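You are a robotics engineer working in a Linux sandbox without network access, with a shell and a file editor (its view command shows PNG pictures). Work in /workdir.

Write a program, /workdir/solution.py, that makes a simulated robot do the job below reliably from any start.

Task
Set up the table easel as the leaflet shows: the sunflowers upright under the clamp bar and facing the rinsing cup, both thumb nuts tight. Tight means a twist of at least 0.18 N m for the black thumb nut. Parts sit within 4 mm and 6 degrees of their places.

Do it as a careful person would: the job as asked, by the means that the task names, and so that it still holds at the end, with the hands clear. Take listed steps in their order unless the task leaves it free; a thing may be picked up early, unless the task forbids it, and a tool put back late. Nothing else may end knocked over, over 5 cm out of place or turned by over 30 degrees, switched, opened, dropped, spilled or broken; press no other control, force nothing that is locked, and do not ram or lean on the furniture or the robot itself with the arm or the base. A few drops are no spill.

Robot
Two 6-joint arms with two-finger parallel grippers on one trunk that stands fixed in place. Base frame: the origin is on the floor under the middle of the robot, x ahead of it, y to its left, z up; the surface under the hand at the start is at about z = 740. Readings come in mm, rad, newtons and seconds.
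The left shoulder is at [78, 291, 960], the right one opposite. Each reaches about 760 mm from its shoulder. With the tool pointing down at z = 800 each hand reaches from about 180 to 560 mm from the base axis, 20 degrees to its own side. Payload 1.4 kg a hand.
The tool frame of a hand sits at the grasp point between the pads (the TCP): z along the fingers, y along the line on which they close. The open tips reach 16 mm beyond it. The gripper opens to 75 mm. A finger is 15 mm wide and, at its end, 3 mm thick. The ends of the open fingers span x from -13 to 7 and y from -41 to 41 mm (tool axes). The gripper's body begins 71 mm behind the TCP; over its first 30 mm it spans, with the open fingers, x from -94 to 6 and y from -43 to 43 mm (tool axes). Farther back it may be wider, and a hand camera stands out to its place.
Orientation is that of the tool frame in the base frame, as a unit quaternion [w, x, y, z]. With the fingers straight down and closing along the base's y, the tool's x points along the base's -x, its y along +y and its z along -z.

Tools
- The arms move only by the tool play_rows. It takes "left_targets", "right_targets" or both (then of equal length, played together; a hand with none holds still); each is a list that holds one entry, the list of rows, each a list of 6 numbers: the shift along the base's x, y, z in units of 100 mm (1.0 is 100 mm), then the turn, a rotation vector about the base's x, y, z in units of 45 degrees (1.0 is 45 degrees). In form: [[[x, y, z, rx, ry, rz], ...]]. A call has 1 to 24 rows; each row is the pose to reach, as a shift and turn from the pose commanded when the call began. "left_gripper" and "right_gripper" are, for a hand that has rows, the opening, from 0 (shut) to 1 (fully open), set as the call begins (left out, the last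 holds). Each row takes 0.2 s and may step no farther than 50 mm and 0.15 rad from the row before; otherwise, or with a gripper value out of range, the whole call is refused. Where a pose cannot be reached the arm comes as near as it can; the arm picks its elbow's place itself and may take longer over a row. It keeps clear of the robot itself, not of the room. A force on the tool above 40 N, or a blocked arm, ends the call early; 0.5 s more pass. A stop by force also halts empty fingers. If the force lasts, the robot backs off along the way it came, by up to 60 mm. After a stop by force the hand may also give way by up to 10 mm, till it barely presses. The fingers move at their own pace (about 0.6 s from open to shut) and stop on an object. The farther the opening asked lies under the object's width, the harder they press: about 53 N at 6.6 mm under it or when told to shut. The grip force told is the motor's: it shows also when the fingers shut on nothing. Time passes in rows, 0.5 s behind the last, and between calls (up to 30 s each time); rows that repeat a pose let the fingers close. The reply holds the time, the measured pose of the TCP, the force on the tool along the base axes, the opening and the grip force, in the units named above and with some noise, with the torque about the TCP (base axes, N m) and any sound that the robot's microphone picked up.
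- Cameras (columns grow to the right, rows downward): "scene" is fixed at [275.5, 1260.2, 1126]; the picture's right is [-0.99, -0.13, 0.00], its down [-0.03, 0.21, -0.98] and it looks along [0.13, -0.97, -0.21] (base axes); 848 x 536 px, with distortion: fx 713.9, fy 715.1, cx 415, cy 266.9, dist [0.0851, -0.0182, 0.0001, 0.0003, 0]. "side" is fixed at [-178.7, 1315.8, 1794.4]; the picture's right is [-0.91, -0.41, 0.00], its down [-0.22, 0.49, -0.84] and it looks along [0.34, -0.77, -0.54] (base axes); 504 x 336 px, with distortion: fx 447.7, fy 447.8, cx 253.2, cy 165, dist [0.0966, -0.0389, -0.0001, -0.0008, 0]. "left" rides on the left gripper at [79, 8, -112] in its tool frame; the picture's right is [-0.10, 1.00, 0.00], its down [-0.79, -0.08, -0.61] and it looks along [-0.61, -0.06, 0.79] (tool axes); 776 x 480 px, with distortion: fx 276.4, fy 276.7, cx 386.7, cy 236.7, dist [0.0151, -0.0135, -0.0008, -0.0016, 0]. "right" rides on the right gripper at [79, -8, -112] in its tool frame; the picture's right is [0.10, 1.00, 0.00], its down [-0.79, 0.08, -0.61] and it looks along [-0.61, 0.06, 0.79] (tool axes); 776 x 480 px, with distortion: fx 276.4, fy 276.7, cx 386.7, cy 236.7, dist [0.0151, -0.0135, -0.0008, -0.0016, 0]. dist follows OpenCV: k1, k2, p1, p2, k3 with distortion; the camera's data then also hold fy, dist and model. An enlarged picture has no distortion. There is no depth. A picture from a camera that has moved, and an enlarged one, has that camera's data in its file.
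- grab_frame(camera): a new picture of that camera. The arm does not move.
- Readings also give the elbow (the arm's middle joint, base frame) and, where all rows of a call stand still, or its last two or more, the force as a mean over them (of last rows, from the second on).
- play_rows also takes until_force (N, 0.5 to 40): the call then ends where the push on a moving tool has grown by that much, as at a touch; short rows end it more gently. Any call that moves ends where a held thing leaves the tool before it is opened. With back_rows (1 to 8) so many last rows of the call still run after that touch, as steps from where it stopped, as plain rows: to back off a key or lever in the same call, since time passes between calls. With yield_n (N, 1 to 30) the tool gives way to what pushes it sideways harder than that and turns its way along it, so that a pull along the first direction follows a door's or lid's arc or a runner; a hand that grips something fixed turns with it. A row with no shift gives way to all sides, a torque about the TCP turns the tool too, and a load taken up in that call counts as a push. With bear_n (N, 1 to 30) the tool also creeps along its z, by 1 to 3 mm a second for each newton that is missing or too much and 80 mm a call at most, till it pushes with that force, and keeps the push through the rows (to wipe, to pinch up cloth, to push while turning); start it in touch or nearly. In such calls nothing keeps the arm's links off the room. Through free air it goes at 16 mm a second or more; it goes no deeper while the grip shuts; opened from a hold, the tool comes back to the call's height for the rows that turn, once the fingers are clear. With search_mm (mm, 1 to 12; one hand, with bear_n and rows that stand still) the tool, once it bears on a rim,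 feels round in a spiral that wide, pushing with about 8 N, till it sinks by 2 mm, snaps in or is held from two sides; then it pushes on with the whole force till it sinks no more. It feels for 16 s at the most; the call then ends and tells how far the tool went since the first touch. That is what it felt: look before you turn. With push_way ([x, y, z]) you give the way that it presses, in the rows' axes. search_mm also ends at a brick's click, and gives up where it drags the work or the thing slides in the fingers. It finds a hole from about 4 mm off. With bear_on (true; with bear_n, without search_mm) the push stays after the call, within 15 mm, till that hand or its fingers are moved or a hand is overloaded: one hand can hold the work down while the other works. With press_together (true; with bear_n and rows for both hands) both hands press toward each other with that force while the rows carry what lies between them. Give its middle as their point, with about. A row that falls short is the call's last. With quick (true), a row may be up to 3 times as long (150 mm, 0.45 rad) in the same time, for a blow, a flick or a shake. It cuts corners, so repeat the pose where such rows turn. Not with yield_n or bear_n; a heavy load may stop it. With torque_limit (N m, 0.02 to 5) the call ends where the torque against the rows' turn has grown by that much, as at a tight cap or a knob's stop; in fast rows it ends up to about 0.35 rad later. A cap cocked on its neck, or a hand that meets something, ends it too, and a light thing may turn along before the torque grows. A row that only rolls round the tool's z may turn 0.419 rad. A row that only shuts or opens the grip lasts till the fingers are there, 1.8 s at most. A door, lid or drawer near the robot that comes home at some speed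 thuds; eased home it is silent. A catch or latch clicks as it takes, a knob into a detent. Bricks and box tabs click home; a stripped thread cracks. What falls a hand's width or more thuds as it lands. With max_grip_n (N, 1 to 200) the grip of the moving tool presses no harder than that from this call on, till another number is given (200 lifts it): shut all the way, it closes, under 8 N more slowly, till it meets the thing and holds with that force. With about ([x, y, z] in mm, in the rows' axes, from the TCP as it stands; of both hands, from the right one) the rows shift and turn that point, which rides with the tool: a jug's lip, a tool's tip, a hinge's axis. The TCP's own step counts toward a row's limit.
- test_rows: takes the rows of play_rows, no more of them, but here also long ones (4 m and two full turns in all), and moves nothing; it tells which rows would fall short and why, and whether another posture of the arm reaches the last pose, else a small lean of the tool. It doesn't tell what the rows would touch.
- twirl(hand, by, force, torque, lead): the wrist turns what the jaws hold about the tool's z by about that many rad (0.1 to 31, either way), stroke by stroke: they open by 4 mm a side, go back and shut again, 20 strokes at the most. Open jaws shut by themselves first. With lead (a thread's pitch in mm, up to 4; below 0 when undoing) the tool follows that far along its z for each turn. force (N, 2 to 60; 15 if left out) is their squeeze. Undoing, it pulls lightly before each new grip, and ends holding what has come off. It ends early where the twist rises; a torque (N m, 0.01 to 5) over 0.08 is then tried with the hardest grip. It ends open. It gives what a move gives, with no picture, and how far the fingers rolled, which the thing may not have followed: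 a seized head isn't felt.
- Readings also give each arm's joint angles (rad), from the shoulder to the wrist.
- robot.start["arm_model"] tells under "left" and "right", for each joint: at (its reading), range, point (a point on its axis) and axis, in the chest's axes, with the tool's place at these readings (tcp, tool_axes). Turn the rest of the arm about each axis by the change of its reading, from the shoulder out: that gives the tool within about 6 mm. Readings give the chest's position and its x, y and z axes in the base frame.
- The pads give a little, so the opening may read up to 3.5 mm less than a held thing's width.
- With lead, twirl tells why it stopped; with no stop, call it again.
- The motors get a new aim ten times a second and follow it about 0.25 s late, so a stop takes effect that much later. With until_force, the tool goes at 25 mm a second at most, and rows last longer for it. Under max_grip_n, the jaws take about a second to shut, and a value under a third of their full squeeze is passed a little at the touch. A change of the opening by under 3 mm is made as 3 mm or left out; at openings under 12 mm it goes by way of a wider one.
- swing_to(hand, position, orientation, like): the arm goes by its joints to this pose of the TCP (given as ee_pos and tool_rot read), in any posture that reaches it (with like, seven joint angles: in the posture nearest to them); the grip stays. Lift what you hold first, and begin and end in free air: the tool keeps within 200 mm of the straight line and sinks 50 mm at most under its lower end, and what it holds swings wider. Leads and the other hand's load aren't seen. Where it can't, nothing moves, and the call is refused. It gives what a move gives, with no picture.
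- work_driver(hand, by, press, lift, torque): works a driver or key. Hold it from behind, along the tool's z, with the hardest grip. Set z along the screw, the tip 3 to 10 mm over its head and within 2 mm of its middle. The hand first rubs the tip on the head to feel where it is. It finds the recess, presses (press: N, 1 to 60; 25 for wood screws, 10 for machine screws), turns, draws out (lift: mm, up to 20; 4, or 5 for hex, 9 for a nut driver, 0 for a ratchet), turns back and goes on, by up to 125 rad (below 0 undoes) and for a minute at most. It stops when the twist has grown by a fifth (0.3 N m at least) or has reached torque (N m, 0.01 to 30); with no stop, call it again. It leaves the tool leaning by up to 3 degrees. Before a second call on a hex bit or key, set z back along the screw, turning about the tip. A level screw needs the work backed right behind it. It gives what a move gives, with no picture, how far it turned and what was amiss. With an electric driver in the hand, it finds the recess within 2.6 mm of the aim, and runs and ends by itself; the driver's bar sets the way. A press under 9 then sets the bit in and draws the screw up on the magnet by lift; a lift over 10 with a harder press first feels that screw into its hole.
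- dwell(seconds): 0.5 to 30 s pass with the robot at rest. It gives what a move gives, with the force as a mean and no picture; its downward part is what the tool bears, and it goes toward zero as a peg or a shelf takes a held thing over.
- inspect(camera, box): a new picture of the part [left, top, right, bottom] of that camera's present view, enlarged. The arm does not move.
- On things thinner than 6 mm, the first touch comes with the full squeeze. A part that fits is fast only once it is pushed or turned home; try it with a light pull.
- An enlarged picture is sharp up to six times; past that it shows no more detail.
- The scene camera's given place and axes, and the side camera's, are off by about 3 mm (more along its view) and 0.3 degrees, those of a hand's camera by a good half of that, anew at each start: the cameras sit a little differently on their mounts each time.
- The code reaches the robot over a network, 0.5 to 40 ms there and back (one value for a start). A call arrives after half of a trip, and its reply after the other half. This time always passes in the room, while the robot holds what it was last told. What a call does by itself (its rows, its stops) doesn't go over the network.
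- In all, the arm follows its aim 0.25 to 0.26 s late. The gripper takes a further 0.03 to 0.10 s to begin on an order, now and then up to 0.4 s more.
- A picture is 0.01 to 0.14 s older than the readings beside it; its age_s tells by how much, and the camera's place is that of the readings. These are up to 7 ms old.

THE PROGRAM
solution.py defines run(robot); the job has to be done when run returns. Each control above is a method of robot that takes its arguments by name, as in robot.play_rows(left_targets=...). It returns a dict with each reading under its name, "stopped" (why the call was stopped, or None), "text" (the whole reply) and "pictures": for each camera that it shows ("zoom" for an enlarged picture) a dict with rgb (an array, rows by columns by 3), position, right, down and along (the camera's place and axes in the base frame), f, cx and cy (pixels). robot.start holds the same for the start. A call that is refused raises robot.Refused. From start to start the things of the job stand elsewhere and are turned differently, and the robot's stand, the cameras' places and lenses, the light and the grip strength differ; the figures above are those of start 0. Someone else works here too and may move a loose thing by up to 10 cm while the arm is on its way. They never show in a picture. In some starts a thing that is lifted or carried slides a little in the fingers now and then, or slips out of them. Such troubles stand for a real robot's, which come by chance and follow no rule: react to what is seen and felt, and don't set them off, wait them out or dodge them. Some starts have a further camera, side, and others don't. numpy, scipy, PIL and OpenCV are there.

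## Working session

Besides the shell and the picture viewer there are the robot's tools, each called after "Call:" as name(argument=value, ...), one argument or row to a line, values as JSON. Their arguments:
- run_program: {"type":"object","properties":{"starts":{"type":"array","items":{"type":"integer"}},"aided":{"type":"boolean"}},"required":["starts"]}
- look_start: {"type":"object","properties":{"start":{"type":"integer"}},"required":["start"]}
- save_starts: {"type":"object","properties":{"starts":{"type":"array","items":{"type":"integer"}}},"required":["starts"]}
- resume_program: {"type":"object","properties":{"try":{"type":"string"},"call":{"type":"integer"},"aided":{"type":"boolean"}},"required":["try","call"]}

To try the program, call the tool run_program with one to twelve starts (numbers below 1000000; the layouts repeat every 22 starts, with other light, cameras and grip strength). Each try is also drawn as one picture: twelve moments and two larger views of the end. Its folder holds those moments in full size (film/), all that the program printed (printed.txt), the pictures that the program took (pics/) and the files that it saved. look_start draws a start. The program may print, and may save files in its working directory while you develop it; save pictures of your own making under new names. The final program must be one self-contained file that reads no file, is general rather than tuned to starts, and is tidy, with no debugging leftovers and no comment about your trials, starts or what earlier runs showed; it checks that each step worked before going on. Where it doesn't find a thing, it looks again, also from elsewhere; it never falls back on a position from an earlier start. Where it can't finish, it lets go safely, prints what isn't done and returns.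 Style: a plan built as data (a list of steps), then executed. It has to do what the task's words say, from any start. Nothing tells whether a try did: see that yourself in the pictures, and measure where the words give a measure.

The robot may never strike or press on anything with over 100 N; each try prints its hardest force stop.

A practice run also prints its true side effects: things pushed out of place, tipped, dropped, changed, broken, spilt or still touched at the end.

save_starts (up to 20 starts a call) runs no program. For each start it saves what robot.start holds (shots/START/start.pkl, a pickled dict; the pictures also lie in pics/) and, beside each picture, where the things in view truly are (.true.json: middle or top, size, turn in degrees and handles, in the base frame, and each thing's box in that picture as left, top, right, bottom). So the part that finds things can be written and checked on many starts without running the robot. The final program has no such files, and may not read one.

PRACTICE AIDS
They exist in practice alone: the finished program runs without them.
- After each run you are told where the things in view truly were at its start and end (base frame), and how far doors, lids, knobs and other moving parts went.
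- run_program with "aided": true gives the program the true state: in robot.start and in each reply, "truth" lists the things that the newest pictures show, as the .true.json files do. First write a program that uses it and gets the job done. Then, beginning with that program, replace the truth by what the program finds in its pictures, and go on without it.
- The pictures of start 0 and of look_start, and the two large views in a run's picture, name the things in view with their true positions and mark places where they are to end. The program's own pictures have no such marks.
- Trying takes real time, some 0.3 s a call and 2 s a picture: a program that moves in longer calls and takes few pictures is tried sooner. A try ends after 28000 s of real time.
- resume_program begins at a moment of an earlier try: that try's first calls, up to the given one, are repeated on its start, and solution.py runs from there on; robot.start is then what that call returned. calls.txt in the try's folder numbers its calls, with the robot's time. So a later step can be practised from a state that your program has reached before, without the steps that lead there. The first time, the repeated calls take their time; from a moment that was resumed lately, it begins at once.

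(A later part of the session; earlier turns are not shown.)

```bash
cd /workdir; cat src/h_plan.py
```

```text
# ---------------------------------------------------------------- choosing grasps and places

Hold = namedtuple("Hold", "hand index tool width tilt score")
Carry = namedtuple("Carry", "part hold spot score")
Haul = namedtuple("Haul", "part hand tools end score")
LIFT, HOVER = 40.0, 14.0                           # mm over the table, and over the opening that a part goes into
GAPE, SNUG = 20.0, 14.0                            # mm wider than a part that the fingers open, and so at the easel
NOTCH, FIRST_STROKE, GOOD_STROKE = 15 * DEG, 4, 7  # strokes on a nut are counted in notches
NONE, HAUL_COST, TILT_COST = -np.inf, 4.0, 6.4     # scores are 0 at best, and NONE where there is no way
FINGERTIPS = np.array([(x, y, 16.0) for x in (-9, 7) for y in (-3.5, 3.5)])


def relay_cost(part):
    """How bad it is to put a part down on its way; the canvas would have to stand on its narrow edge."""
    return 9.0 if part.kind == "canvas" else 2.2


def best_of(*moves):
    return max(filter(None, moves), key=lambda move: move.score, default=None)


def only(part, hold):
    return (np.arange(len(GRASPS[part.kind].worth)) == hold.index)[:, None]


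def tilts(part):
    return np.array((0, 7, -7, 13, -13, 19, -19, 25, -25) if part.kind == "canvas" else (0,)) * DEG


def backoff(T, distance):
    """Tool poses drawn back from a grasp, along the fingers and upward."""
    B, closing = T.copy(), T[..., :3, 1]
    B[..., :3, 3] += distance * unit(0.6 * (EZ - closing * closing[..., 2:]) - T[..., :3, 2])
    return B


def ease(room):
    """A score for a posture's distance from the arm's limits."""
    return np.where(room > 0.025, np.log(np.clip(room / 0.3, 0.02, 1.0)), NONE)


def roominess(gaps):
    return np.where(gaps > 1.5, 0.6 * np.log(np.clip(gaps / 5.5, 0.02, 1.0)), NONE)


def over_stroke(scores, notches):
    """For each turn of a round grasp: the worst score on a clockwise stroke of so many notches from there."""
    return np.min([np.roll(scores, k, axis=-1) for k in range(notches + 1)], axis=0)


def rocked(T, tools, tilt):
    """Grasps that meet a standing part at a slant, and the same once the part has been tipped to suit them."""
    pads, R = apply(tools.reshape(-1, 4, 4), PAD[None])[:, 0], rot(T[:3, 0] * tilt)
    first = pose(R=R) @ tools.reshape(-1, 4, 4)
    first[:, :3, 3] += pads - pads @ R.T
    return first.reshape(tools.shape), turned(np.eye(4), T[:3, 0] * tilt, T[:3, 3]) @ tools


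def dragged(T, tip, pivot, step, count):
    """The poses of a part that is dragged by one point, step by step, while it swings about another."""
    poses, pivot = [T], apply(inv(T), pivot)
    for k in range(count):
        before, after = (apply(poses[-1], pivot) - tip - j * step for j in (k, k + 1))
        swing = np.cross(unit(before), unit(after))[2] * EZ
        poses.append(turned(shifted(poses[-1], step), swing, tip + (k + 1) * step))
    return np.array(poses)


def varied(poses, scores, count):
    """Up to so many poses on the table, the best first, leaving out those much like an earlier one."""
    scores = scores.copy()
    for _ in range(count):
        if scores.max(initial=NONE) == NONE:
            return
        T = poses[scores.argmax()]
        yield T
        near = np.abs(poses[:, :2, 3] - T[:2, 3]).max(1) < 35
        scores[near & ((poses[:, :3, :3] * T[:3, :3]).sum((1, 2)) > 2.85)] = NONE


class FloorPlan:
    """The table from above: for each point, how far it is from the nearest thing and from the known rim."""

    CELL, CORNER, SIZE = 4.0, np.array([100.0, -800.0]), (400, 230)

    def __init__(self, scene, rim):
        free, table = np.ones(self.SIZE, np.uint8), np.zeros(self.SIZE, np.uint8)
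        for part, T in scene.items():
            for solid in part.shape.solids:
                cv2.fillConvexPoly(free, cv2.convexHull(self.cells(apply(T, solid.corners))), 0)
        cv2.fillConvexPoly(table, cv2.convexHull(self.cells(rim)), 1)
        self.free = cv2.distanceTransform(free, cv2.DIST_L2, 5) * self.CELL
        self.outside = cv2.distanceTransform(1 - table, cv2.DIST_L2, 5) * self.CELL

    def cells(self, P):
        cells = np.rint((P[..., :2] - self.CORNER) / self.CELL)
        return np.clip(cells, 0, np.array(self.SIZE[::-1]) - 1).astype(np.int32)

    def room(self, shape, poses, overhang=0.0):
        """The gap around a part for an array of poses; negative where it may not be on the table."""
        i, j = np.moveaxis(self.cells(apply(poses, shape.skin[::1 + len(shape.skin) // 400])), -1, 0)
        return np.where(self.outside[j, i].max(1) > overhang, -1.0, self.free[j, i].min(1))


class Planner:
    """Chooses grasps and moves; `whim` varies the choice after failed tries."""

    def __init__(self, world):
        self.world, self.rim, self.whim = world, None, 0.0
        self.fits = {name: self.fitting_grasps(name) for name in SEATS}

    def scene(self, *without):
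        """The poses of all that stands on the table, but for these parts and what sits on them."""
        world = self.world
        return {part: world.place(part) for part in world.present()
                if not world.carrier(part) and part not in without and part.parent not in without}

    def assembled(self, site, name):
        """The easel at a site, as it stands before the named part goes on."""
        parts, names = self.world.parts, list(SEATS)
        return {parts["foot"]: site, **{parts[n]: site @ SEATS[n].pose for n in names[:names.index(name)]}}

    def fitting_grasps(self, name):
        """Which grasps leave the hand clear of the easel as the part goes on."""
        part, seat, site = self.world.parts[name], SEATS[name], flat_pose(0, 0, 0)
        grasps, scene = GRASPS[part.kind], self.assembled(site, name)
        gaps = np.zeros(grasps.poses.shape[:2])
        for width in np.unique(grasps.widths):
            tools = (site @ seat.pose @ grasps.poses[grasps.widths == width]).reshape(-1, 4, 4)
            space = Space(self.world, "left", width + GAPE / 2, scene=scene, alone=True, trunk=False)
            gaps[grasps.widths == width] = space.hand_clearance(tools).reshape(-1, gaps.shape[1])
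        return gaps > 1.5

    def holds(self, hand, part, T, scene, rise=LIFT, among=True, tilt=0.0, gape=GAPE):
        """Scores [grasp, symmetry] for taking hold of a part at T and raising it, or for the reverse.

        Less room will do once the part is in hand, or after failed tries.
        """
        grasps, daring = GRASPS[part.kind], float(bool(self.whim or self.world.carrier(part)))
        tools, gripped = rocked(T, T @ grasps.poses, tilt)
        stages = [tools, backoff(tools, 25.0), backoff(tools, 55.0),
                  shifted(gripped, rise / 2 * EZ), shifted(gripped, rise * EZ)]
        q = self.world.joints(hand, np.array(stages))
        scores = np.where(among, ease(slack(q).min(0) + 0.02 * daring), NONE)
        for width in np.unique(grasps.widths):
            gaps = np.full(scores.shape, 40.0)
            around = Space(self.world, hand, min(width + gape, 75.0), scene={**scene, part: T}, alone=True)
            lifting = Space(self.world, hand, width, scene=scene, alone=True)
            for postures, space in zip(q, [around] * 3 + [lifting] * 2):
                left = (scores > NONE) & (gaps > 1.5) & (grasps.widths == width)[:, None]
                if left.any():
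                    gaps[left] = np.minimum(gaps[left], space.clearance(postures[left]) + daring)
            scores = scores + roominess(gaps)
        return scores - DICE.uniform(0.0, self.whim, (len(scores), 1))

    def seat_scores(self, hand, part, site, scene, among):
        """Scores [grasp, symmetry] for putting the part in its place."""
        seat, scene = SEATS[part.name], {**scene, **self.assembled(site, part.name)}
        rise, among = seat.mouths[0][0] + HOVER, self.fits[part.name] & among
        scores = self.holds(hand, part, site @ seat.pose, scene, rise, among, gape=SNUG)
        return (over_stroke(scores, FIRST_STROKE) if part.kind == "nut" else scores) + GRASPS[part.kind].worth[:, None]

    def uses(self, part, site, scene):
        """For each hand: what each grasp that the part offers, as it lies, is good for at its place."""
        offered = self.lying(part, self.world.place(part))[:, None] == 0
        return {hand: self.seat_scores(hand, part, site, scene, offered).max(1) for hand in SIDE}

    def picks(self, hand, part, T, scene):
        """For each grasp, the best score for picking a part up by it."""
        return np.max([self.holds(hand, part, T, scene, tilt=tilt).max(1) - TILT_COST * abs(tilt)
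                       for tilt in tilts(part)], axis=0)

    def best_hold(self, part, T, scene, uses):
        """The best way to pick a part up, given for each hand what each grasp is good for."""
        grasps, best = GRASPS[part.kind], None
        for tilt in tilts(part):
            for hand, use in uses.items():
                use = use - TILT_COST * abs(tilt)
                if use.max() > (best.score if best else NONE):
                    scores = self.holds(hand, part, T, scene, among=(use > NONE)[:, None], tilt=tilt) + use[:, None]
                    g, k = np.unravel_index(scores.argmax(), scores.shape)
                    if scores[g, k] > (best.score if best else NONE):
                        best = Hold(hand, g, grasps.poses[g, k], grasps.widths[g], tilt, scores[g, k])
        return best

    def transfer(self, part, site, scene):
        """The first move in getting a part to its place, if any; it scores less where the place is barely in reach."""
        T, uses = self.world.place(part), self.uses(part, site, scene)
        access = max(use.max() for use in uses.values())
        if access == NONE:
            return None
        move = (self.carry(part, T, scene, uses)
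                or best_of(self.clearing(part, T, scene, uses), self.haul(part, T, scene, uses)))
        return move and move._replace(score=move.score + 2.5 * min(access + 1.5, 0.0))

    def carry(self, part, T, scene, uses):
        """How to pick a part up, and where on the table to put it first (None: it goes straight to its place)."""
        hold = self.best_hold(part, T, scene, uses)
        straight = hold and Carry(part, hold, None, hold.score)
        if hold and hold.score > max(use.max() for use in uses.values()) - relay_cost(part):
            return straight
        return best_of(straight, next(self.relays(part, T, scene, uses), None))

    def clearing(self, part, T, scene, uses):
        """A Carry that takes one of the later parts out of this one's way."""
        names, parts = list(SEATS), self.world.parts
        for other in sorted((parts[name] for name in names[names.index(part.name) + 1:]), key=relay_cost):
            rest = {p: place for p, place in scene.items() if p is not other}
            near = other.sure and other in scene and np.linalg.norm((scene[other] - T)[:3, 3]) < 400
            if near and self.carry(part, T, rest, uses):
                anyhow = dict.fromkeys(SIDE, GRASPS[other.kind].worth)
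                for move in self.relays(other, scene[other], {**rest, part: T}, anyhow):
                    onward = self.carry(part, T, {**rest, other: move.spot}, uses)
                    if onward:
                        return move._replace(score=move.score + onward.score)
        return None

    def regrip(self, part, seat, scene):
        """A hold on a part that is on its way down to its seat, by which to take it there."""
        grasps, T = GRASPS[part.kind], self.world.place(part)
        scores = np.array([sum(self.holds(hand, part, place, scene, 10.0, gape=SNUG) for place in (T, seat))
                           for hand in SIDE]) + grasps.worth[:, None]
        if scores.max() == NONE:
            return None
        h, g, k = np.unravel_index(scores.argmax(), scores.shape)
        return Hold(list(SIDE)[h], g, grasps.poses[g, k], grasps.widths[g], 0.0, scores.max())

    def stroke(self, part, height):
        """The hold from which a nut is turned best, and how far (rad) it can be turned clockwise from there."""
        grasps, lengths, site = GRASPS["nut"], range(2, 14), self.world.place(self.world.parts["foot"])
        seat = site @ shifted(SEATS[part.name].pose, height * EZ)
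        scene = {**self.scene(part), **self.assembled(site, part.name)}
        scores = np.array([self.holds(hand, part, seat, scene, 1.0, gape=SNUG) for hand in SIDE])
        runs = np.array([over_stroke(scores, n) + 2.0 * math.log(n) for n in lengths]) + grasps.worth[:, None]
        if runs.max() == NONE:
            raise Setback("neither hand can turn the nut")
        n, h, g, k = np.unravel_index(runs.argmax(), runs.shape)
        return Hold(list(SIDE)[h], g, grasps.poses[g, k], grasps.widths[g], 0.0, runs.max()), lengths[n] * NOTCH

    def aside(self, hold, part):
        """A free spot on the table where a held part can be put down as it lay."""
        scene, grasps = self.scene(), GRASPS[part.kind]
        spots, room = self.spots(part, part.rest, scene)
        room = room + ease(slack(self.world.joints(hold.hand, spots[:, None] @ grasps.poses[hold.index]))).max(1)
        tried = [part.rest] if part.kind == "canvas" else [*spots[np.argsort(-room)[:20]], part.rest]
        for spot in tried:
            if self.holds(hold.hand, part, spot, scene, among=only(part, hold)).max() > NONE:
                return spot
        return part.rest

    def spots(self, part, rest, *scenes):
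        """Free poses on the table for a part that lies as in `rest`, and a score for the room around each."""
        turns = range(0, 360, 20) if len(SYMMETRY[part.kind]) < 24 else (0,)
        rest = levelled(part, rest)
        poses = np.array([flat_pose(x, y, a * DEG)
                          for x in range(300, 600, 30) for y in range(-420, 421, 30) for a in turns])
        poses = poses @ shifted(rest, -np.r_[apply(rest, part.shape.middle)[:2], TABLE])
        room = np.min([FloorPlan(scene, self.rim).room(part.shape, poses, overhang=12.0) for scene in scenes], axis=0)
        return poses[room > 18], np.log(np.minimum(room[room > 18] / 70, 1.0))

    def reach(self, part, poses, scores):
        """For an array of a part's poses: the best that the joints make of the grasps, given each hand's scores."""
        grasps, legs = GRASPS[part.kind], [np.full(len(poses), NONE)]
        for hand, score in scores.items():
            for g in np.argsort(-score)[:min(16, (score > NONE).sum())]:
                legs.append(ease(slack(self.world.joints(hand, poses[:, None] @ grasps.poses[g]))).max(1) + score[g])
        return np.max(legs, axis=0)

    def lying(self, part, T):
        """For each grasp: 0 if the hand stays clear of the table in it, else NONE."""
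        space, tools = Space(self.world, "left", 50.0, scene={}, alone=True, trunk=False), T @ GRASPS[part.kind].poses
        return np.where(space.hand_clearance(tools.reshape(-1, 4, 4)).reshape(len(tools), -1).max(1) > 1.5, 0.0, NONE)

    def relays(self, part, T, scene, uses, later=None):
        """Carries, the likeliest first, to spots from which the part can go to its place, now or in a later scene."""
        worth, lying = GRASPS[part.kind].worth, self.lying(part, T)
        picks = {hand: self.picks(hand, part, T, scene) + worth for hand in SIDE}
        spots, guess = self.spots(part, T, scene, *[later] if later else [])
        uses_there = {hand: use + lying for hand, use in uses.items()}
        guess += self.reach(part, spots, picks) + self.reach(part, spots, uses_there)
        for spot in varied(spots, guess, 25):
            onward = self.best_hold(part, spot, later or scene, uses)
            first = onward and self.best_hold(part, T, scene, {
                hand: self.holds(hand, part, spot, scene, among=(picks[hand] > NONE)[:, None]).max(1) + worth
                for hand in SIDE})
            if first:
                yield Carry(part, first, spot, min(first.score, onward.score) - relay_cost(part))

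    def haul(self, part, T, scene, uses):
        """How a fingertip can press on one end of a long part and drag it to where it can be picked up."""
        if part.kind in ("canvas", "nut", "cup"):
            return None
        shape, plan, options = part.shape, FloorPlan(scene, self.rim), []
        sizes, middle, flat = shape.hi - shape.lo, apply(T, shape.middle), levelled(part, T)
        along, close = T[:3, sizes.argmax()] * sizes.max(), min(plan.room(shape, T[None], 99.0)[0], 8.0)
        for end in (along, -along):
            tip = surface(part, T, middle + 0.35 * end)
            for step in turns_of(18)[:, :3, 0] * 10.0:
                way = dragged(flat, tip, middle - 0.25 * end, step, 15)
                free = np.cumprod(plan.room(shape, way, overhang=15.0) >= close).sum() * (unit(end) @ unit(step) > -0.4)
                options += [(tip + np.outer(range(n), step), way[n - 1]) for n in (5, 8, 12, 16) if n <= free]
        if not options:
            return None
        ends, tools = np.array([end for _, end in options]), GRASPS[part.kind].poses[self.lying(part, flat) == 0]
        lengths = np.array([len(tips) for tips, _ in options])
        guess = np.log(np.clip(plan.room(shape, ends, 15.0) / 50, 0.05, 1.0)) - lengths / 20
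        guess += np.max([ease(slack(self.world.joints(hand, ends[:, None] @ tools[:, k]))).max(1)
                         for hand in SIDE for k in range(tools.shape[1])], axis=0)
        for k in np.argsort(-guess)[:min(40, (guess > NONE).sum())]:
            hand, tools = self.stroking(options[k][0], {**scene, part: T})
            onward = hand and self.carry(part, ends[k], scene, uses)
            if onward:
                return Haul(part, hand, tools, ends[k], onward.score - HAUL_COST)
        return None

    def stroking(self, tips, scene):
        """The hand, and its poses, in which the shut fingers' lowest corner best goes through these points."""
        best = NONE, None, None
        for hand in SIDE:
            out, space = tips[0] - arm_base(hand), Space(self.world, hand, 0.0, scene=scene, alone=True)
            bearing = math.atan2(out[1], out[0])
            turns = np.array([pose(R=tool_axes(bearing + heading * DEG, lean * DEG) @ rot(EZ * roll * DEG))
                              for heading in range(-60, 61, 20) for lean in (10, 20, 30, 39, 47)
                              for roll in (0, -45, 45, -90, 90)])
            corners = apply(turns, FINGERTIPS)
            turns[:, :3, 3] = -corners[np.arange(len(turns)), corners[..., 2].argmin(1)]
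            tools = np.array([shifted(turns, tip) for tip in tips])
            checked = np.concatenate([shifted(tools[::3], 5 * EZ), shifted(tools[[0, -1]], LIFT * EZ)])
            q = self.world.joints(hand, checked)
            scores = ease(slack(q).min(0)) - turns[:, 2, 2] - 0.2 * np.abs(q[0, :, 5])
            for postures in q:
                left = scores > best[0]
                if left.any():
                    scores[left] += roominess(space.clearance(postures[left]) - 2.5)
            if scores.max() > best[0]:
                best = scores.max(), hand, tools[:, scores.argmax()]
        return best[1:]
```

```bash
cd /workdir; cat src/j_hands.py
```

```text
# ---------------------------------------------------------------- handling the parts

GRIP, HAUL_PRESS = dict(cup=18.0, canvas=30.0, nut=30.0), 5.0
PARKED = {hand: inverse(hand, pose((205, 500 * s, 975), tool_axes(0.95 * s, 0.25))) for hand, s in SIDE.items()}


class Hands:
    """Takes, carries, fits and lets go of parts, and raises a Setback wherever that does not work out."""

    def __init__(self, rig, eyes, planner):
        self.rig, self.eyes, self.planner, self.world = rig, eyes, planner, rig.world
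        self.foot, self.grips = self.world.parts["foot"], {}

    def space(self, hand, opening=0.0):
        world = self.world
        load = [part for part in world.present() if world.carrier(part) == hand]
        return Space(world, hand, max(opening, world.opening[hand]),
                     load=[(part.shape, inv(world.tool(hand)) @ world.place(part)) for part in load])

    def check(self, hand, stopped):
        """Raise if the held part is gone or the move was cut short."""
        part = self.world.held(hand)
        if part and self.world.opening[hand] < self.grips[hand].width - 6:
            self.rig.grip(hand, self.grips[hand].width + SNUG)
            self.lose(part)
            raise Setback(f"the {part.kind} slipped out of the fingers")
        if stopped:
            raise Setback(f"the {hand} arm stopped: {stopped}")

    def lose(self, part):
        """A part is not where it was thought to be: it has fallen along its way down, or lies somewhere else."""
        world, T = self.world, self.world.place(part)
        part.last, part.fitted = T[:3, 3], False
        if part is self.foot:
            world.put(part, None, flat_pose(*T[:2, 3], yaw_of(T)), doubt((5, 5, 0.05), (0.02, 0.02, 3)))
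        elif isinstance(part.parent, str) and self.engaged(part, 25.0):
            world.attach(part, self.foot)
        elif part.parent is not None:
            part.parent, part.local, part.dropped = None, None, True
        part.sure = False

    def confirm(self, parts, cameras, points=None):
        missing = self.eyes.watch(parts, cameras, points)
        for part in missing:
            if part.parent is None:
                self.lose(part)
        if missing:
            raise Setback(f"the {missing[0].kind} is not where it was expected")

    def heed(self):
        """Raise if one of the other loose parts has not shown in its place in the last pictures."""
        for part in self.world.present():
            if part.sure and part.misses > 1 and part.parent is None and part.kind in GRASPS:
                self.lose(part)
                raise Setback(f"the {part.kind} has been moved")

    # Through free air

    def travel(self, hand, q, opening=None, then=()):
        """Go to a posture; the other arm first gets out of its way, and of the postures that follow."""
        space = self.space(hand, opening or 0.0)
        way = space.route(self.world.q[hand], q) if space.gap_to_other(np.array([q, *then])).min() > 25 else None
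        if way is None:
            self.park(OTHER[hand])
            way = self.space(hand, opening or 0.0).route(self.world.q[hand], q, 4000)
        self.go(hand, way, opening)

    def go(self, hand, way, opening=None):
        if way is None:
            raise Setback(f"the {hand} arm has no free way")
        for q in way[1:]:
            self.check(hand, self.rig.follow(hand, [q], 0.7 if self.world.held(hand) else 1.0, opening=opening))

    def park(self, hand):
        if not np.allclose(self.world.q[hand], PARKED[hand], atol=0.1):
            self.go(hand, self.space(hand).route(self.world.q[hand], PARKED[hand], 4000))

    def slide(self, hand, *targets, **options):
        self.check(hand, self.rig.slide(hand, *targets, **options))

    # Taking and letting go

    def pads(self, hand):
        return self.world.tool(hand) @ pose(PAD)

    def grasp(self, part, hold):
        """Go to a part, looking at it on the way, and shut the fingers on it."""
        world, hand, before = self.world, hold.hand, self.world.place(part)

        def aim(distance):
            T = world.place(part)
            if np.linalg.norm(apply(T, part.shape.corners) - apply(before, part.shape.corners), axis=1).max() > 18:
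                raise Setback(f"the {part.kind} has moved")
            return backoff(rocked(T, T @ hold.tool, hold.tilt)[0], distance)

        opening = min(hold.width + (GAPE + 40 * abs(hold.tilt) if part.parent is None else SNUG), 75.0)
        self.travel(hand, world.joints(hand, aim(55.0)), opening, then=[world.joints(hand, aim(0.0))])
        self.confirm([part], [hand, "scene"])
        self.heed()
        self.slide(hand, aim(20.0))
        self.confirm([part], [hand], around(apply(aim(0.0), PAD), 90))
        self.slide(hand, aim(10.0), aim(1.5), pace=0.3)
        self.rig.settle(hand, aim(0.0), apply(aim(0.0), PAD), 1.2, 1.2, 3)
        if hold.tilt:
            T = world.place(part)
            gripped = rocked(T, T @ hold.tool, hold.tilt)[1]
            self.rig.bear(hand, [between(aim(0.0), gripped, s) for s in np.linspace(0.1, 1, 10)],
                          T[:3, 3], np.zeros(3), opening=0.0, max_grip_n=6.0)
            part.local = turned(T, T[:3, 0] * hold.tilt, T[:3, 3])
            world.loosen(part, doubt(3.0, 4.0))
        self.shut(part, hold)

    def squeeze(self, hand, width, force):
        """Shut the fingers; tells whether they came to rest on something of this width."""
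        for _ in range(4):
            self.rig.grip(hand, 0.0, max_grip_n=force)
            excess = self.world.opening[hand] - width
            if excess < 0.7 and self.rig.reply[hand + "_grasp_force"] > 0.6 * min(force, 40.0):
                break
        return -5.0 < excess < 2.5

    def shut(self, part, hold, force=None):
        world, hand = self.world, hold.hand
        if not self.squeeze(hand, hold.width, force or GRIP.get(part.kind, 200.0)):
            self.rig.grip(hand, min(hold.width + GAPE, 75.0))
            self.withdraw(hand)
            raise Setback(f"the fingers did not get hold of the {part.kind}")
        self.grips[hand], part.fitted, part.dropped = hold, False, False
        part.rest = part.local if part.parent is None else part.rest
        world.attach(part, hand)
        world.loosen(part, doubt((0.7, 2.0, 0.7), (1.5, 1.0, 1.5)), self.pads(hand))
        world.assume(part, hand, inv(hold.tool), self.pads(hand), doubt((30, 0.3, 30), (0.4, 30, 0.3)))

    def review(self, hand, cameras, size, points=None, others=()):
        """Look how the held part sits; it may have slid between the pads by about `size` mm or degrees."""
        part = self.world.held(hand)
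        self.world.loosen(part, doubt((size, 0.05, size), (0.1, size, 0.1)), self.pads(hand))
        self.confirm([part, *others], cameras, points)

    def pick(self, part, hold):
        self.grasp(part, hold)
        up = self.world.place(part)[:3, 2] if hold.tilt else EZ
        T = self.world.tool(hold.hand)
        self.slide(hold.hand, shifted(T, 18 * up), shifted(T, 18 * up + (LIFT - 18) * EZ), pace=0.3)
        self.review(hold.hand, [hold.hand, "scene"], 2.0)

    def open(self, hand, width):
        """Ease the push and open the fingers a little wider than the thing between them."""
        T = self.world.tool(hand)
        self.rig.bear(hand, [T], T[:3, 3], np.zeros(3))
        self.rig.grip(hand, min(width + SNUG, 75.0))

    def release(self, hand, parent):
        """Let go of the held part and draw back."""
        world, part = self.world, self.world.held(hand)
        self.open(hand, self.grips[hand].width)
        world.attach(part, parent)
        world.loosen(part, doubt(1.0, 1.0))
        self.withdraw(hand)
        return part

    def withdraw(self, hand):
        T = self.world.tool(hand)
        ways = [backoff(T, 55.0), shifted(T, -55 * T[:3, 2]), shifted(T, 55 * EZ),
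                backoff(T, 28.0), shifted(T, -28 * T[:3, 2])]
        q = self.world.joints(hand, np.array([[between(T, B, s) for s in (0.15, 0.3, 0.6, 1.0)] for B in ways]))
        gaps = self.space(hand).clearance(q.reshape(-1, 6)).reshape(len(ways), -1)
        scores = (np.minimum(gaps.min(1), 4.0) + 0.1 * np.minimum(gaps[:, -1], 20.0)
                  + 100 * np.minimum(slack(q).min(1), 0.0))
        self.slide(hand, ways[np.argmax(scores - 0.1 * np.arange(len(ways)))], pace=0.35)

    def orient(self, hand, scores):
        """Give the held part the one of its equivalent frames that scores best where it is going."""
        part, hold = self.world.held(hand), self.grips[hand]
        if scores[hold.index].max() == NONE:
            raise Setback(f"the {part.kind} cannot be taken to its place as it is held")
        tool = GRASPS[part.kind].poses[hold.index, scores[hold.index].argmax()]
        self.world.relabel(part, hold.tool @ inv(tool))
        self.grips[hand] = hold._replace(tool=tool)

    def put_down(self, hand, spot):
        """Set the held part on the table."""
        world, part = self.world, self.world.held(hand)
        scene, grip = self.planner.scene(), self.grips[hand]
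        self.orient(hand, self.planner.holds(hand, part, spot, scene, among=only(part, grip)))
        above, down = (world.joints(hand, shifted(spot, height * EZ) @ inv(part.local)) for height in (LIFT, 0.0))
        self.travel(hand, above, then=[down])
        self.review(hand, [hand, "scene"], 3.0)
        self.heed()
        self.slide(hand, shifted(spot, 7 * EZ) @ inv(part.local), pace=0.4)
        self.rig.settle(hand, shifted(spot, 5 * EZ) @ inv(part.local), spot[:3, 3], 1.5, 0.8, 2)
        self.touch_down(hand, spot)
        self.let_stand(hand, spot)

    def touch_down(self, hand, spot):
        part = self.world.held(hand)
        for _ in range(10):
            height = self.world.place(part)[2, 3] - spot[2, 3]
            poses = [shifted(spot, (height - k) * EZ) @ inv(part.local) for k in (1.5, 3.0)]
            self.check(hand, self.rig.bear(hand, poses, spot[:3, 3], -1.0 * EZ * (height < 2)))
            now = self.world.place(part)[2, 3] - spot[2, 3]
            if now < -4 or now < 1.5 and height - now < 1.0:
                break
        if now > 5:
            self.slide(hand, shifted(self.world.tool(hand), LIFT / 2 * EZ), pace=0.3)
            raise Setback(f"something lies under the {part.kind}")

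    def let_stand(self, hand, spot):
        """Let go of a part that stands on the table as `spot` does, and look where it is."""
        world, part = self.world, self.release(hand, None)
        T, middle = world.place(part), pose(apply(world.place(part), part.shape.middle))
        level = turned(spot, rotvec(T[:3, :3] @ spot[:3, :3].T) * EZ, spot[:3, 3])
        level[:2, 3] += (middle[:3, 3] - apply(level, part.shape.middle))[:2]
        world.put(part, None, level, np.zeros(6))
        world.loosen(part, doubt((3, 3, 0.05), (0.02, 0.02, 2)), middle)
        self.confirm([part], [hand, "scene"])

    def convey(self, move):
        """Carry out a Haul or a Carry."""
        if isinstance(move, Haul):
            return self.haul(move)
        self.pick(move.part, move.hold)
        if move.spot is not None:
            self.put_down(move.hold.hand, move.spot)

    def haul(self, haul):
        """Press a fingertip on a part and drag it over the table."""
        world, part, hand, before = self.world, haul.part, haul.hand, self.world.place(haul.part)
        above = world.joints(hand, shifted(haul.tools[0], LIFT * EZ))
        self.travel(hand, above, 0.0, then=world.joints(hand, haul.tools))
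        self.confirm([part], [hand, "scene"])
        tip = min(apply(haul.tools[0], FINGERTIPS), key=lambda corner: corner[2])
        shift = apply(world.place(part) @ inv(before), tip) - tip
        if np.linalg.norm(shift) > 18:
            raise Setback(f"the {part.kind} has moved")
        tools = shifted(haul.tools, shift)
        self.slide(hand, shifted(tools[0], 4 * EZ), pace=0.3)
        self.rig.settle(hand, shifted(tools[0], 3 * EZ), tip + shift, 2.0, 2.0, 2)
        along = unit(tools[-1, :3, 3] - tools[0, :3, 3])
        stopped = (self.rig.bear(hand, tools[[0]], tip, -1.5 * EZ)
                   or self.rig.bear(hand, tools[[0, 0]], tip, -HAUL_PRESS * EZ)
                   or self.rig.bear(hand, tools, tip, HAUL_PRESS * (0.3 * along - EZ)))
        self.rig.bear(hand, [world.tool(hand)], tip, np.zeros(3))
        world.put(part, None, haul.end, doubt(20.0, 10.0))
        self.lose(part)
        self.slide(hand, shifted(world.tool(hand), LIFT * EZ), pace=0.35, opening=GAPE)
        self.check(hand, stopped)

    def move_foot(self, hold, way):
        world, hand = self.world, hold.hand
        above = world.joints(hand, backoff(way[0] @ hold.tool, 55.0))
        self.travel(hand, above, then=world.joints(hand, way @ hold.tool))
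        self.grasp(self.foot, hold)
        lifted = way[1, 2, 3] > TABLE + 1
        heights = [2.0] * (len(way) - 2) + [8.0 if lifted else 2.0]
        targets = [shifted(T, height * EZ) @ inv(self.foot.local) for T, height in zip(way[1:], heights)]
        self.slide(hand, *targets, pace=0.35)
        if lifted:
            self.review(hand, [hand, "scene"], 3.0)
        self.touch_down(hand, way[-1])
        self.let_stand(hand, way[-1])

    # Fitting a part

    def seat(self, part, height=0.0):
        """The pose that a part should have at a height above its place, going by what it rests on."""
        world, seat, site = self.world, SEATS[part.name], self.world.place(self.foot)
        T = site @ shifted(seat.pose, height * EZ)
        if seat.bases == ("foot",):
            return T
        moves = [world.place(world.parts[name]) @ inv(site @ SEATS[name].pose) for name in seat.bases]
        if len(moves) == 1:
            return moves[0] @ T
        a, b = (apply(move @ T, x * EX) for move, x in zip(moves, (-POST_X, POST_X)))
        return pose((a + b) / 2, rot(EZ * np.cross(T[:3, 0], unit(b - a))[2]) @ T[:3, :3])

    def height(self, part):
        return (inv(self.seat(part)) @ self.world.place(part))[2, 3]

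    def misfit(self, part, height=None):
        """How far (mm) and how askew (degrees) a part is from the line to its place, or from one height on it."""
        D = inv(self.seat(part, self.height(part) if height is None else height)) @ self.world.place(part)
        turn = math.acos(min(D[2, 2], 1.0)) if part.kind in ("nut", "cup") else np.linalg.norm(rotvec(D[:3, :3]))
        return np.linalg.norm(D[:3, 3]), turn / DEG

    def engaged(self, part, above=0.0):
        """Whether a part is in line with its place and below the first opening on its way, or so far above it."""
        if part is self.foot:
            return False
        shift, turn = self.misfit(part)
        return shift < 9 and turn < 12 and -8 < self.height(part) < SEATS[part.name].mouths[0][0] + above

    def caught(self, part):
        """Whether a part is so far down its way that it would stay in it when let go of."""
        if not self.engaged(part):
            return False
        mouth = min(mouth for mouth, play in SEATS[part.name].mouths if play)
        return self.height(part) < mouth - (0.7 if part.kind == "nut" else min(mouth / 3, 8.0))

    def aim(self, part, height, sideways=(0, 0), yaw=0.0):
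        return self.seat(part, height) @ pose((*sideways, 0), rot(EZ * yaw)) @ inv(part.local)

    def focus(self, part, height):
        """Points around the spot where a part meets what it goes on."""
        half = np.clip(part.shape.hi[0] + 25, 50, 110)
        return apply(self.seat(part, height), [(x, y, z) for x in (-half, half) for y in (-40, 40) for z in (-55, 60)])

    def bases(self, part):
        return [self.world.parts[name] for name in SEATS[part.name].bases]

    def disturb(self, size):
        """Allow that the easel has been pushed about by so many millimetres."""
        self.world.loosen(self.foot, doubt((size, size, 0.05), (0.05 * size, 0.05 * size, size / 2)))
        self.world.sway(0.15 * min(size, 2.0))

    def examine(self, hand, part, size):
        """Look from all sides how the held part stands to its place; either may have moved by about `size`."""
        self.disturb(size)
        self.review(hand, self.eyes.fixed[:1] + [OTHER[hand], hand] + self.eyes.fixed[1:], size,
                    self.focus(part, self.height(part)), [self.foot])

    def prospects(self, hand):
        """Scores [grasp, symmetry] for taking the held part to its place as it is held."""
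        part = self.world.held(hand)
        site, grip = self.world.place(self.foot), self.grips[hand]
        return self.planner.seat_scores(hand, part, site, self.planner.scene(), only(part, grip))

    def bring(self, hand):
        """Carry the held part over its place, with the other hand's camera set to watch."""
        world, part = self.world, self.world.held(hand)
        self.orient(hand, self.prospects(hand))
        top, turns = SEATS[part.name].mouths[0][0], (0.0, 0.5, 1.0) if part.kind == "nut" else (0.0,)
        down = world.joints(hand, np.array([self.aim(part, top + HOVER), self.aim(part, top / 2)]
                                           + [self.aim(part, 0.0, yaw=-turn * FIRST_STROKE * NOTCH) for turn in turns]))
        if slack(down).min() < 0:
            raise Setback(f"the {part.kind} cannot be taken to its place as it is held")
        higher = world.joints(hand, np.array([self.aim(part, top + h) for h in (32, 24)]))
        self.travel(hand, next((q for q in higher if slack(q) > 0.02), down[0]), then=down)
        self.station(OTHER[hand], part, down)
        self.examine(hand, part, 3.0)

    def station(self, hand, part, keep_clear):
        points = self.focus(part, SEATS[part.name].mouths[0][0] - 10)
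        for q in self.eyes.best_viewpoints(hand, points, part, self.bases(part), keep_clear):
            way = self.space(hand).route(self.world.q[hand], q)
            if way:
                return self.go(hand, way)

    def align(self, hand, part, mouth, play):
        """Stop just above an opening and set the part over it."""
        if self.height(part) > mouth + 7:
            self.slide(hand, self.aim(part, mouth + 7), pace=0.3)
        self.examine(hand, part, 0.7)
        self.rig.settle(hand, self.aim(part, mouth + 3.5), self.seat(part, mouth + 3.5)[:3, 3], play * 1.3, 0.5, 4)
        self.check(hand, None)

    def sink(self, hand, part, end, step):
        """Lower the part to a height, working it round where it catches; tells whether it got there."""
        stalls, lowest = 0, self.height(part)
        for _ in range(20 + int(lowest - end) // 3):
            height = self.height(part)
            if height < end + 0.7 or stalls and end == 0 and lowest < 2.5:
                return True
            if stalls == 7:
                break
            goal = lowest - (2.5 if stalls else np.clip(lowest - end, 2.5, step))
            if stalls:
                angles, radius = np.arange(8) * math.pi / 4 * (-1) ** stalls, min(1.2 + 0.6 * stalls, 3.2)
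                poses = [self.aim(part, goal, (radius * math.cos(a), radius * math.sin(a)),
                                  0.4 * radius * DEG * math.sin(1.5 * a)) for a in angles]
            else:
                poses = [self.aim(part, h) for h in np.linspace(height, goal, 3)[1:-1]]
            poses.append(self.aim(part, goal))
            self.check(hand, self.rig.bear(hand, poses, self.seat(part, height)[:3, 3], -min(stalls, 4) * EZ))
            stalls = stalls + 1 if lowest - self.height(part) < max(0.3 * (lowest - goal), 1.2 * bool(stalls)) else 0
            lowest = min(lowest, self.height(part))
            if stalls in (2, 4, 6):
                self.examine(hand, part, 1.5)
                lowest = self.height(part)
        return False

    def insert(self, hand):
        part = self.world.held(hand)
        for mouth, play in SEATS[part.name].mouths:
            if self.height(part) > mouth - 4:
                if play:
                    self.align(hand, part, mouth, play)
                if not (self.sink(hand, part, mouth + 3, 10.0) and self.sink(hand, part, max(mouth - 5, 0), 2.5)):
                    raise Setback(f"the {part.kind} does not go in")
        if not self.sink(hand, part, 0, 10.0):
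            raise Setback(f"the {part.kind} does not go all the way down")
        home = self.aim(part, self.height(part) - 2)
        self.check(hand, self.rig.bear(hand, [home] * 2, self.seat(part)[:3, 3], -4.0 * EZ))

    def lift_out(self, hand):
        part = self.world.held(hand)
        top = SEATS[part.name].mouths[0][0] + HOVER
        self.slide(hand, *[self.aim(part, h) for h in np.linspace(self.height(part), top, 4)[1:]], pace=0.25)

    def suppose(self, part, height):
        """Take a part to be on its way down at about this height, with the play that it has there."""
        self.world.put(part, self.foot, inv(self.world.place(self.foot)) @ self.seat(part, height), np.zeros(6))
        play = doubt((3.0, 0.6, 2.0), (2.0, 0.5, 0.5)) if part.kind == "canvas" else doubt((0.6, 0.6, 2.0), 0.9)
        self.world.loosen(part, play, self.seat(part, height + min(part.shape.middle[2], 20.0)))

    def inspect(self, part, cameras):
        """Look whether a part that has been let go of sits in its place."""
        self.suppose(part, 0.0)
        self.disturb(1.5)
        if self.eyes.watch([self.foot, part], cameras, self.focus(part, 0.0)):
            part.sure = False
            raise Setback(f"the {part.kind} does not show in its place")
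        shift, turn = self.misfit(part, min(self.height(part), 0.0))
        part.fitted = shift < 3.0 and turn < 4.0
        if not part.fitted:
            raise Setback(f"the {part.kind} sits {shift:.0f} mm and {turn:.0f} degrees off its place")

    def trace(self, part):
        """Look along a part's way down for where it has come to rest."""
        top = SEATS[part.name].mouths[0][0]
        self.disturb(3.0)
        points = np.vstack([self.focus(part, 0.0), self.focus(part, top)])
        self.confirm([self.foot], self.eyes.fixed + list(SIDE), points)
        heights, backing = np.linspace(0, top, int(top / 7) + 2), []
        for height in heights:
            self.suppose(part, height)
            backing.append(sum(self.eyes.backing(part)) * (1.0 if height else 1.05))
        self.suppose(part, heights[np.argmax(backing)])
        part.sure = self.eyes.accept(part)
```

```bash
cd /workdir; cat src/k_nuts.py src/l_job.py
```

```text
# ---------------------------------------------------------------- turning the nuts

THREAD, LEAD = 6.2, 1.0
TWIST, DRAG = 0.3, 0.15
Effort = namedtuple("Effort", "grip press")
SPIN, DRAW = Effort(20.0, 2.0), Effort(200.0, 7.0)


class Wrench:
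    """Turns a nut about its stud, stroke by stroke."""

    def __init__(self, hands):
        self.hands, self.rig, self.world, self.planner = hands, hands.rig, hands.world, hands.planner

    @staticmethod
    def arc(seat, tool, start, end):
        """The poses of a tool that goes clockwise round a nut's seat from one angle to another."""
        angles = np.linspace(start, end, int(abs(end - start) / 0.135) + 2)
        return np.array([seat @ pose(R=rot(-EZ * a)) @ tool for a in angles])

    def turn(self, hand, seat, tool, start, end, press, **options):
        """Turn the gripped nut while pressing on it; tells why the arm stopped, if it did."""
        return self.rig.bear(hand, self.arc(seat, tool, start, end)[1:], seat[:3, 3], -press * EZ, **options)

    def start(self, hand):
        """Work the held nut onto the tip of its stud, give it a first turn and let go."""
        hands, part = self.hands, self.world.held(hand)
        (mouth, play), = SEATS[part.name].mouths
        if not hands.caught(part):
            hands.align(hand, part, mouth, play)
        for _ in range(4):
            if not hands.caught(part):
                hands.sink(hand, part, THREAD + 0.7, 2.5)
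                hands.examine(hand, part, 1.0)
        if hands.caught(part):
            seat = hands.seat(part, hands.height(part) - 0.5)
            hands.check(hand, self.turn(hand, seat, inv(part.local), 0.0, FIRST_STROKE * NOTCH, SPIN.press))
            hands.examine(hand, part, 1.0)
        if not hands.caught(part):
            raise Setback("the nut does not go on its stud")
        hands.release(hand, hands.foot)
        hands.suppose(part, THREAD - LEAD * FIRST_STROKE * NOTCH / (2 * math.pi))

    def tighten(self, part):
        """Spin a nut down its thread, draw it tight and look that it sits on the bar."""
        hands, height = self.hands, np.clip(self.hands.height(part), 0.0, THREAD)
        hold, stroke = self.planner.stroke(part, height / 2)
        hand, twists, stiff = hold.hand, [DRAG] * 3, False
        self.approach(part, hold, height, stroke)
        for _ in range(int((height + 3.0) / LEAD * 2 * math.pi / stroke)):
            near = stiff or height < 0.45 + LEAD * stroke / (2 * math.pi)
            seat = self.take(part, hold, max(height, 0.0), (DRAW if near else SPIN).grip)
            if near:
                twist = self.draw(hand, seat, hold.tool, stroke, twists)
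            else:
                twist, stiff = 0.0, self.turn(hand, seat, hold.tool, 0.0, stroke, SPIN.press, torque_limit=TWIST)
            hands.open(hand, hold.width)
            angle = -yaw_of(inv(seat) @ self.world.tool(hand) @ inv(hold.tool))
            angle = np.clip(wrap(angle - stroke / 2) + stroke / 2, 0.0, stroke)
            height -= LEAD * angle / (2 * math.pi)
            if twist >= TWIST:
                print(f"A thumb nut is drawn tight with {twist:.2f} N m.")
                hands.withdraw(hand)
                return hands.inspect(part, [hand, OTHER[hand]] + hands.eyes.fixed)
            hands.slide(hand, *self.arc(seat, hold.tool, angle, 0.0)[1:], pace=1.0)
            hands.suppose(part, max(height, 0.0))
            hands.disturb(2.0 if near or stiff else 0.6)
            hands.confirm([hands.foot], [hand] + ["scene", OTHER[hand]] * bool(near or stiff), hands.focus(part, 0.0))
        raise Setback("the nut does not get tight")

    def approach(self, part, hold, height, stroke):
        hands, world, hand = self.hands, self.world, hold.hand
        arc = world.joints(hand, self.arc(hands.seat(part, height), hold.tool, 0.0, stroke))
        above = world.joints(hand, backoff(hands.seat(part, height) @ hold.tool, 55.0))
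        hands.travel(hand, above, hold.width + SNUG, arc)
        hands.disturb(2.0)
        hands.confirm([hands.foot], [hand, "scene"], hands.focus(part, 0.0))
        hands.slide(hand, backoff(hands.seat(part, height) @ hold.tool, 15.0), pace=0.4)
        hands.confirm([hands.foot], [hand], hands.focus(part, 0.0))
        hands.slide(hand, hands.seat(part, height) @ hold.tool, pace=0.3)

    def take(self, part, hold, height, force):
        """Shut the fingers on a nut that is on its stud; returns the nut's seat at that height."""
        seat = self.hands.seat(part, height)
        self.rig.settle(hold.hand, seat @ hold.tool, seat[:3, 3], 1.4, 1.5, 2)
        if not self.hands.squeeze(hold.hand, hold.width, force):
            self.rig.grip(hold.hand, hold.width + GAPE)
            part.sure = False
            raise Setback("the fingers did not get hold of the nut")
        return seat

    def draw(self, hand, seat, tool, stroke, twists):
        """Turn in small steps until the twist, less the arm's own drag, comes up to TWIST; returns that twist."""
        angle, recent = 0.0, [0.0, 0.0]
        while angle < stroke and min(recent[-2:]) < TWIST:
            step = min((2.0 if recent[-1] > 0.1 else 6.0) * DEG, stroke - angle + 1e-6)
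            self.hands.check(hand, self.turn(hand, seat, tool, angle, angle + step, DRAW.press))
            reply, lever = self.rig.reply, self.world.tool(hand)[:3, 3] - seat[:3, 3]
            twist = reply[hand + "_ft_torque"][2] + np.cross(lever / 1000, reply[hand + "_contact_force"])[2]
            recent.append(twist - np.median(twists))
            twists += [twist] * int(recent[-1] < 0.1)
            angle += step
        return min(recent[-2:])
# ---------------------------------------------------------------- the job

Step = namedtuple("Step", "text action part")
ATTEMPTS = 8
LOOKOUTS = [{hand: inverse(hand, pose((x, y * s, z), tool_axes(heading * s, lean))) for hand, s in SIDE.items()}
            for x, y, z, heading, lean in ((330, 280, 1080, -0.15, 0.6), (300, 440, 1080, 0.2, 0.55),
                                           (420, 200, 1100, -0.3, 0.5))]


def succeeds(text, action, *arguments, tries=1):
    """Try something; whatever keeps it from working is reported, so that the arms can still be brought to safety."""
    for _ in range(tries):
        try:
            action(*arguments)
            return True
        except Exception as trouble:
            print(f"{text}: {trouble}")
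    return False


class Job:
    """The actions that the plan's steps are made of; each can be taken up again after a setback."""

    def __init__(self, robot):
        self.world = World(robot.start)
        self.rig, self.planner = Rig(robot, self.world), Planner(self.world)
        self.eyes, self.finder = Eyes(self.rig), Finder(self.rig)
        self.hands = Hands(self.rig, self.eyes, self.planner)
        self.wrench, self.foot = Wrench(self.hands), self.hands.foot

    # Finding

    def look_from(self, postures, thorough=False):
        """Take each free hand to the first of its postures that it has a way to, and look."""
        for hand, some in postures.items():
            for q in () if self.world.held(hand) else some:
                space = self.hands.space(hand)
                way = space.clearance(q[None])[0] > CRUISE and space.route(self.world.q[hand], q, 120)
                if way:
                    self.hands.go(hand, way)
                    break
        self.finder.scan(list(SIDE) + self.eyes.fixed, thorough)

    def locate(self, parts):
        """Find those of the parts whose place is not known, looking from ever more places."""
        for round_ in range(len(LOOKOUTS) + 3):
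            for part in parts:
                if not part.sure and part.parent is self.foot and self.foot.sure:
                    self.hands.trace(part)
            missing = [part for part in parts if not part.sure]
            if not missing:
                return
            postures = {hand: [q] for hand, q in LOOKOUTS[round_ - 1].items()} if 0 < round_ <= len(LOOKOUTS) else {}
            if round_ > len(LOOKOUTS) and missing[0].last is not None:
                target = np.r_[missing[0].last[:2], TABLE]
                postures = {hand: self.eyes.viewpoints(hand, target, (330,), (45, 70))[round_ % 2::6] for hand in SIDE}
            self.look_from(postures, thorough=round_ > 1)
        missing = [part.kind for part in parts if not part.sure]
        if missing:
            raise Setback("cannot find the " + ", ".join(missing))

    # Steps

    def survey(self, _):
        self.look_from({})
        self.look_from({hand: [q] for hand, q in LOOKOUTS[0].items()})
        self.locate([self.foot] + [self.world.parts[name] for name in SEATS])
        self.planner.rim = self.finder.rim()

    def take_stock(self, part):
        """Free the hands and make sure of the foot and of the parts from this one on; returns their names."""
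        names = list(SEATS)[list(SEATS).index(part.name):]
        self.empty_hands()
        self.locate([self.foot] + [self.world.parts[name] for name in names])
        return names

    def gather(self, part):
        """While the foot is bare, bring nearer those parts from this one on that the easel will get in the way of."""
        for _ in range(4):
            names = self.take_stock(part)
            move = Siting(self.planner).early_move(self.world.place(self.foot), names)
            if not move:
                break
            self.hands.convey(move)

    def site(self, part):
        """Move the foot if the steps from this part on are easier with it elsewhere; tells whether it did."""
        names, siting = self.take_stock(part), Siting(self.planner)
        move = siting.best(self.world.place(self.foot), names)[1]
        if not move or siting.rating(move[1][-1], part.name) == HOPELESS:
            return False
        self.hands.move_foot(*move)
        return True

    def fetch(self, part):
        """Get a part in hand, by a hold with which it can go on to its place; returns the hand."""
        hands, planner = self.hands, self.planner
        for _ in range(6):
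            self.locate([self.foot, part])
            for hand in SIDE:
                if self.world.held(hand) is part and (hands.engaged(part) or hands.prospects(hand).max() > NONE):
                    return hand
            self.empty_hands()
            if part.parent is self.foot:
                move = planner.regrip(part, hands.seat(part), planner.scene(part))
            else:
                move = planner.transfer(part, self.world.place(self.foot), planner.scene(part))
            if isinstance(move, Hold):
                hands.grasp(part, move)
            elif move:
                hands.convey(move)
            elif not self.site(part):
                break
        raise Setback(f"found no way to take the {part.kind} to its place")

    def fit(self, part):
        hands = self.hands
        self.locate([self.foot, part])
        if part.parent is self.foot and hands.height(part) < 3.0:
            return hands.inspect(part, self.eyes.fixed + list(SIDE))
        hand = self.fetch(part)
        if not hands.engaged(part):
            hands.bring(hand)
        hands.insert(hand)
        hands.release(hand, self.foot)
        hands.inspect(part, ["scene", OTHER[hand], hand])

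    def screw(self, part):
        self.locate([self.foot, part])
        if part.parent is not self.foot:
            hand = self.fetch(part)
            if not self.hands.engaged(part):
                self.hands.bring(hand)
            self.wrench.start(hand)
        self.wrench.tighten(part)

    def finish(self, _):
        self.locate([self.foot])
        self.stand_back()
        self.hands.disturb(1.0)
        self.hands.confirm([self.foot], self.eyes.fixed)

    # When something goes wrong

    def set_aside(self, hand):
        self.hands.put_down(hand, self.planner.aside(self.hands.grips[hand], self.world.held(hand)))

    def empty_hands(self):
        for hand in SIDE:
            if self.world.held(hand):
                self.set_aside(hand)

    def stand_back(self):
        self.empty_hands()
        for hand in SIDE:
            self.hands.park(hand)

    def recover(self, attempt):
        """Look round and free the arms for another try; every other time a held part is put down, to be taken anew."""
        hands, world = self.hands, self.world
        self.look_from({})
        for hand in SIDE:
            part = world.held(hand)
            if part is self.foot:
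                spot = flat_pose(*world.place(part)[:2, 3], yaw_of(world.place(part)))
                hands.touch_down(hand, spot)
                hands.let_stand(hand, spot)
            elif part and hands.caught(part):
                hands.release(hand, self.foot).sure = False
            elif part:
                if hands.engaged(part):
                    hands.lift_out(hand)
                if attempt % 2 and part.kind != "canvas":
                    self.set_aside(hand)
            elif hands.space(hand).clearance(world.q[hand][None])[0] < 12:
                if self.rig.reply[hand + "_grasp_force"] > 3.0:
                    hands.open(hand, world.opening[hand])
                hands.withdraw(hand)

    def carry_out(self, step):
        """Do a step, trying again after each setback, with ever more varied grasps; tells whether it is done."""
        for attempt in range(ATTEMPTS):
            self.planner.whim = 0.8 * max(attempt - 1, 0)
            if succeeds(step.text, step.action, self, self.world.parts.get(step.part)):
                return True
            succeeds("make ready again", self.recover, attempt, tries=2)
        succeeds("let go and stand back", self.stand_back, tries=3)
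        return False


PLAN = [Step("find the parts", Job.survey, None),
        Step("stand the foot within reach", Job.site, "post1"),
        Step("lay the other parts within reach", Job.gather, "ledge"),
        Step("put the first upright into the foot", Job.fit, "post1"),
        Step("put the second upright into the foot", Job.fit, "post2"),
        Step("stand the easel within reach", Job.site, "ledge"),
        Step("slide the ledge down the uprights", Job.fit, "ledge"),
        Step("stand the canvas in the ledge", Job.fit, "canvas"),
        Step("slide the clamp bar onto the canvas", Job.fit, "clamp"),
        Step("put the head bar on the studs", Job.fit, "head"),
        Step("tighten the first thumb nut", Job.screw, "nut1"),
        Step("tighten the second thumb nut", Job.screw, "nut2"),
        Step("set the rinsing cup in its recess", Job.fit, "cup"),
        Step("take the hands clear", Job.finish, None)]


def run(robot):
    job = Job(robot)
    for done, step in enumerate(PLAN):
        if not job.carry_out(step):
            print("Not done: " + "; ".join(step.text for step in PLAN[done:]))
            return
    print("The easel is set up.")
```

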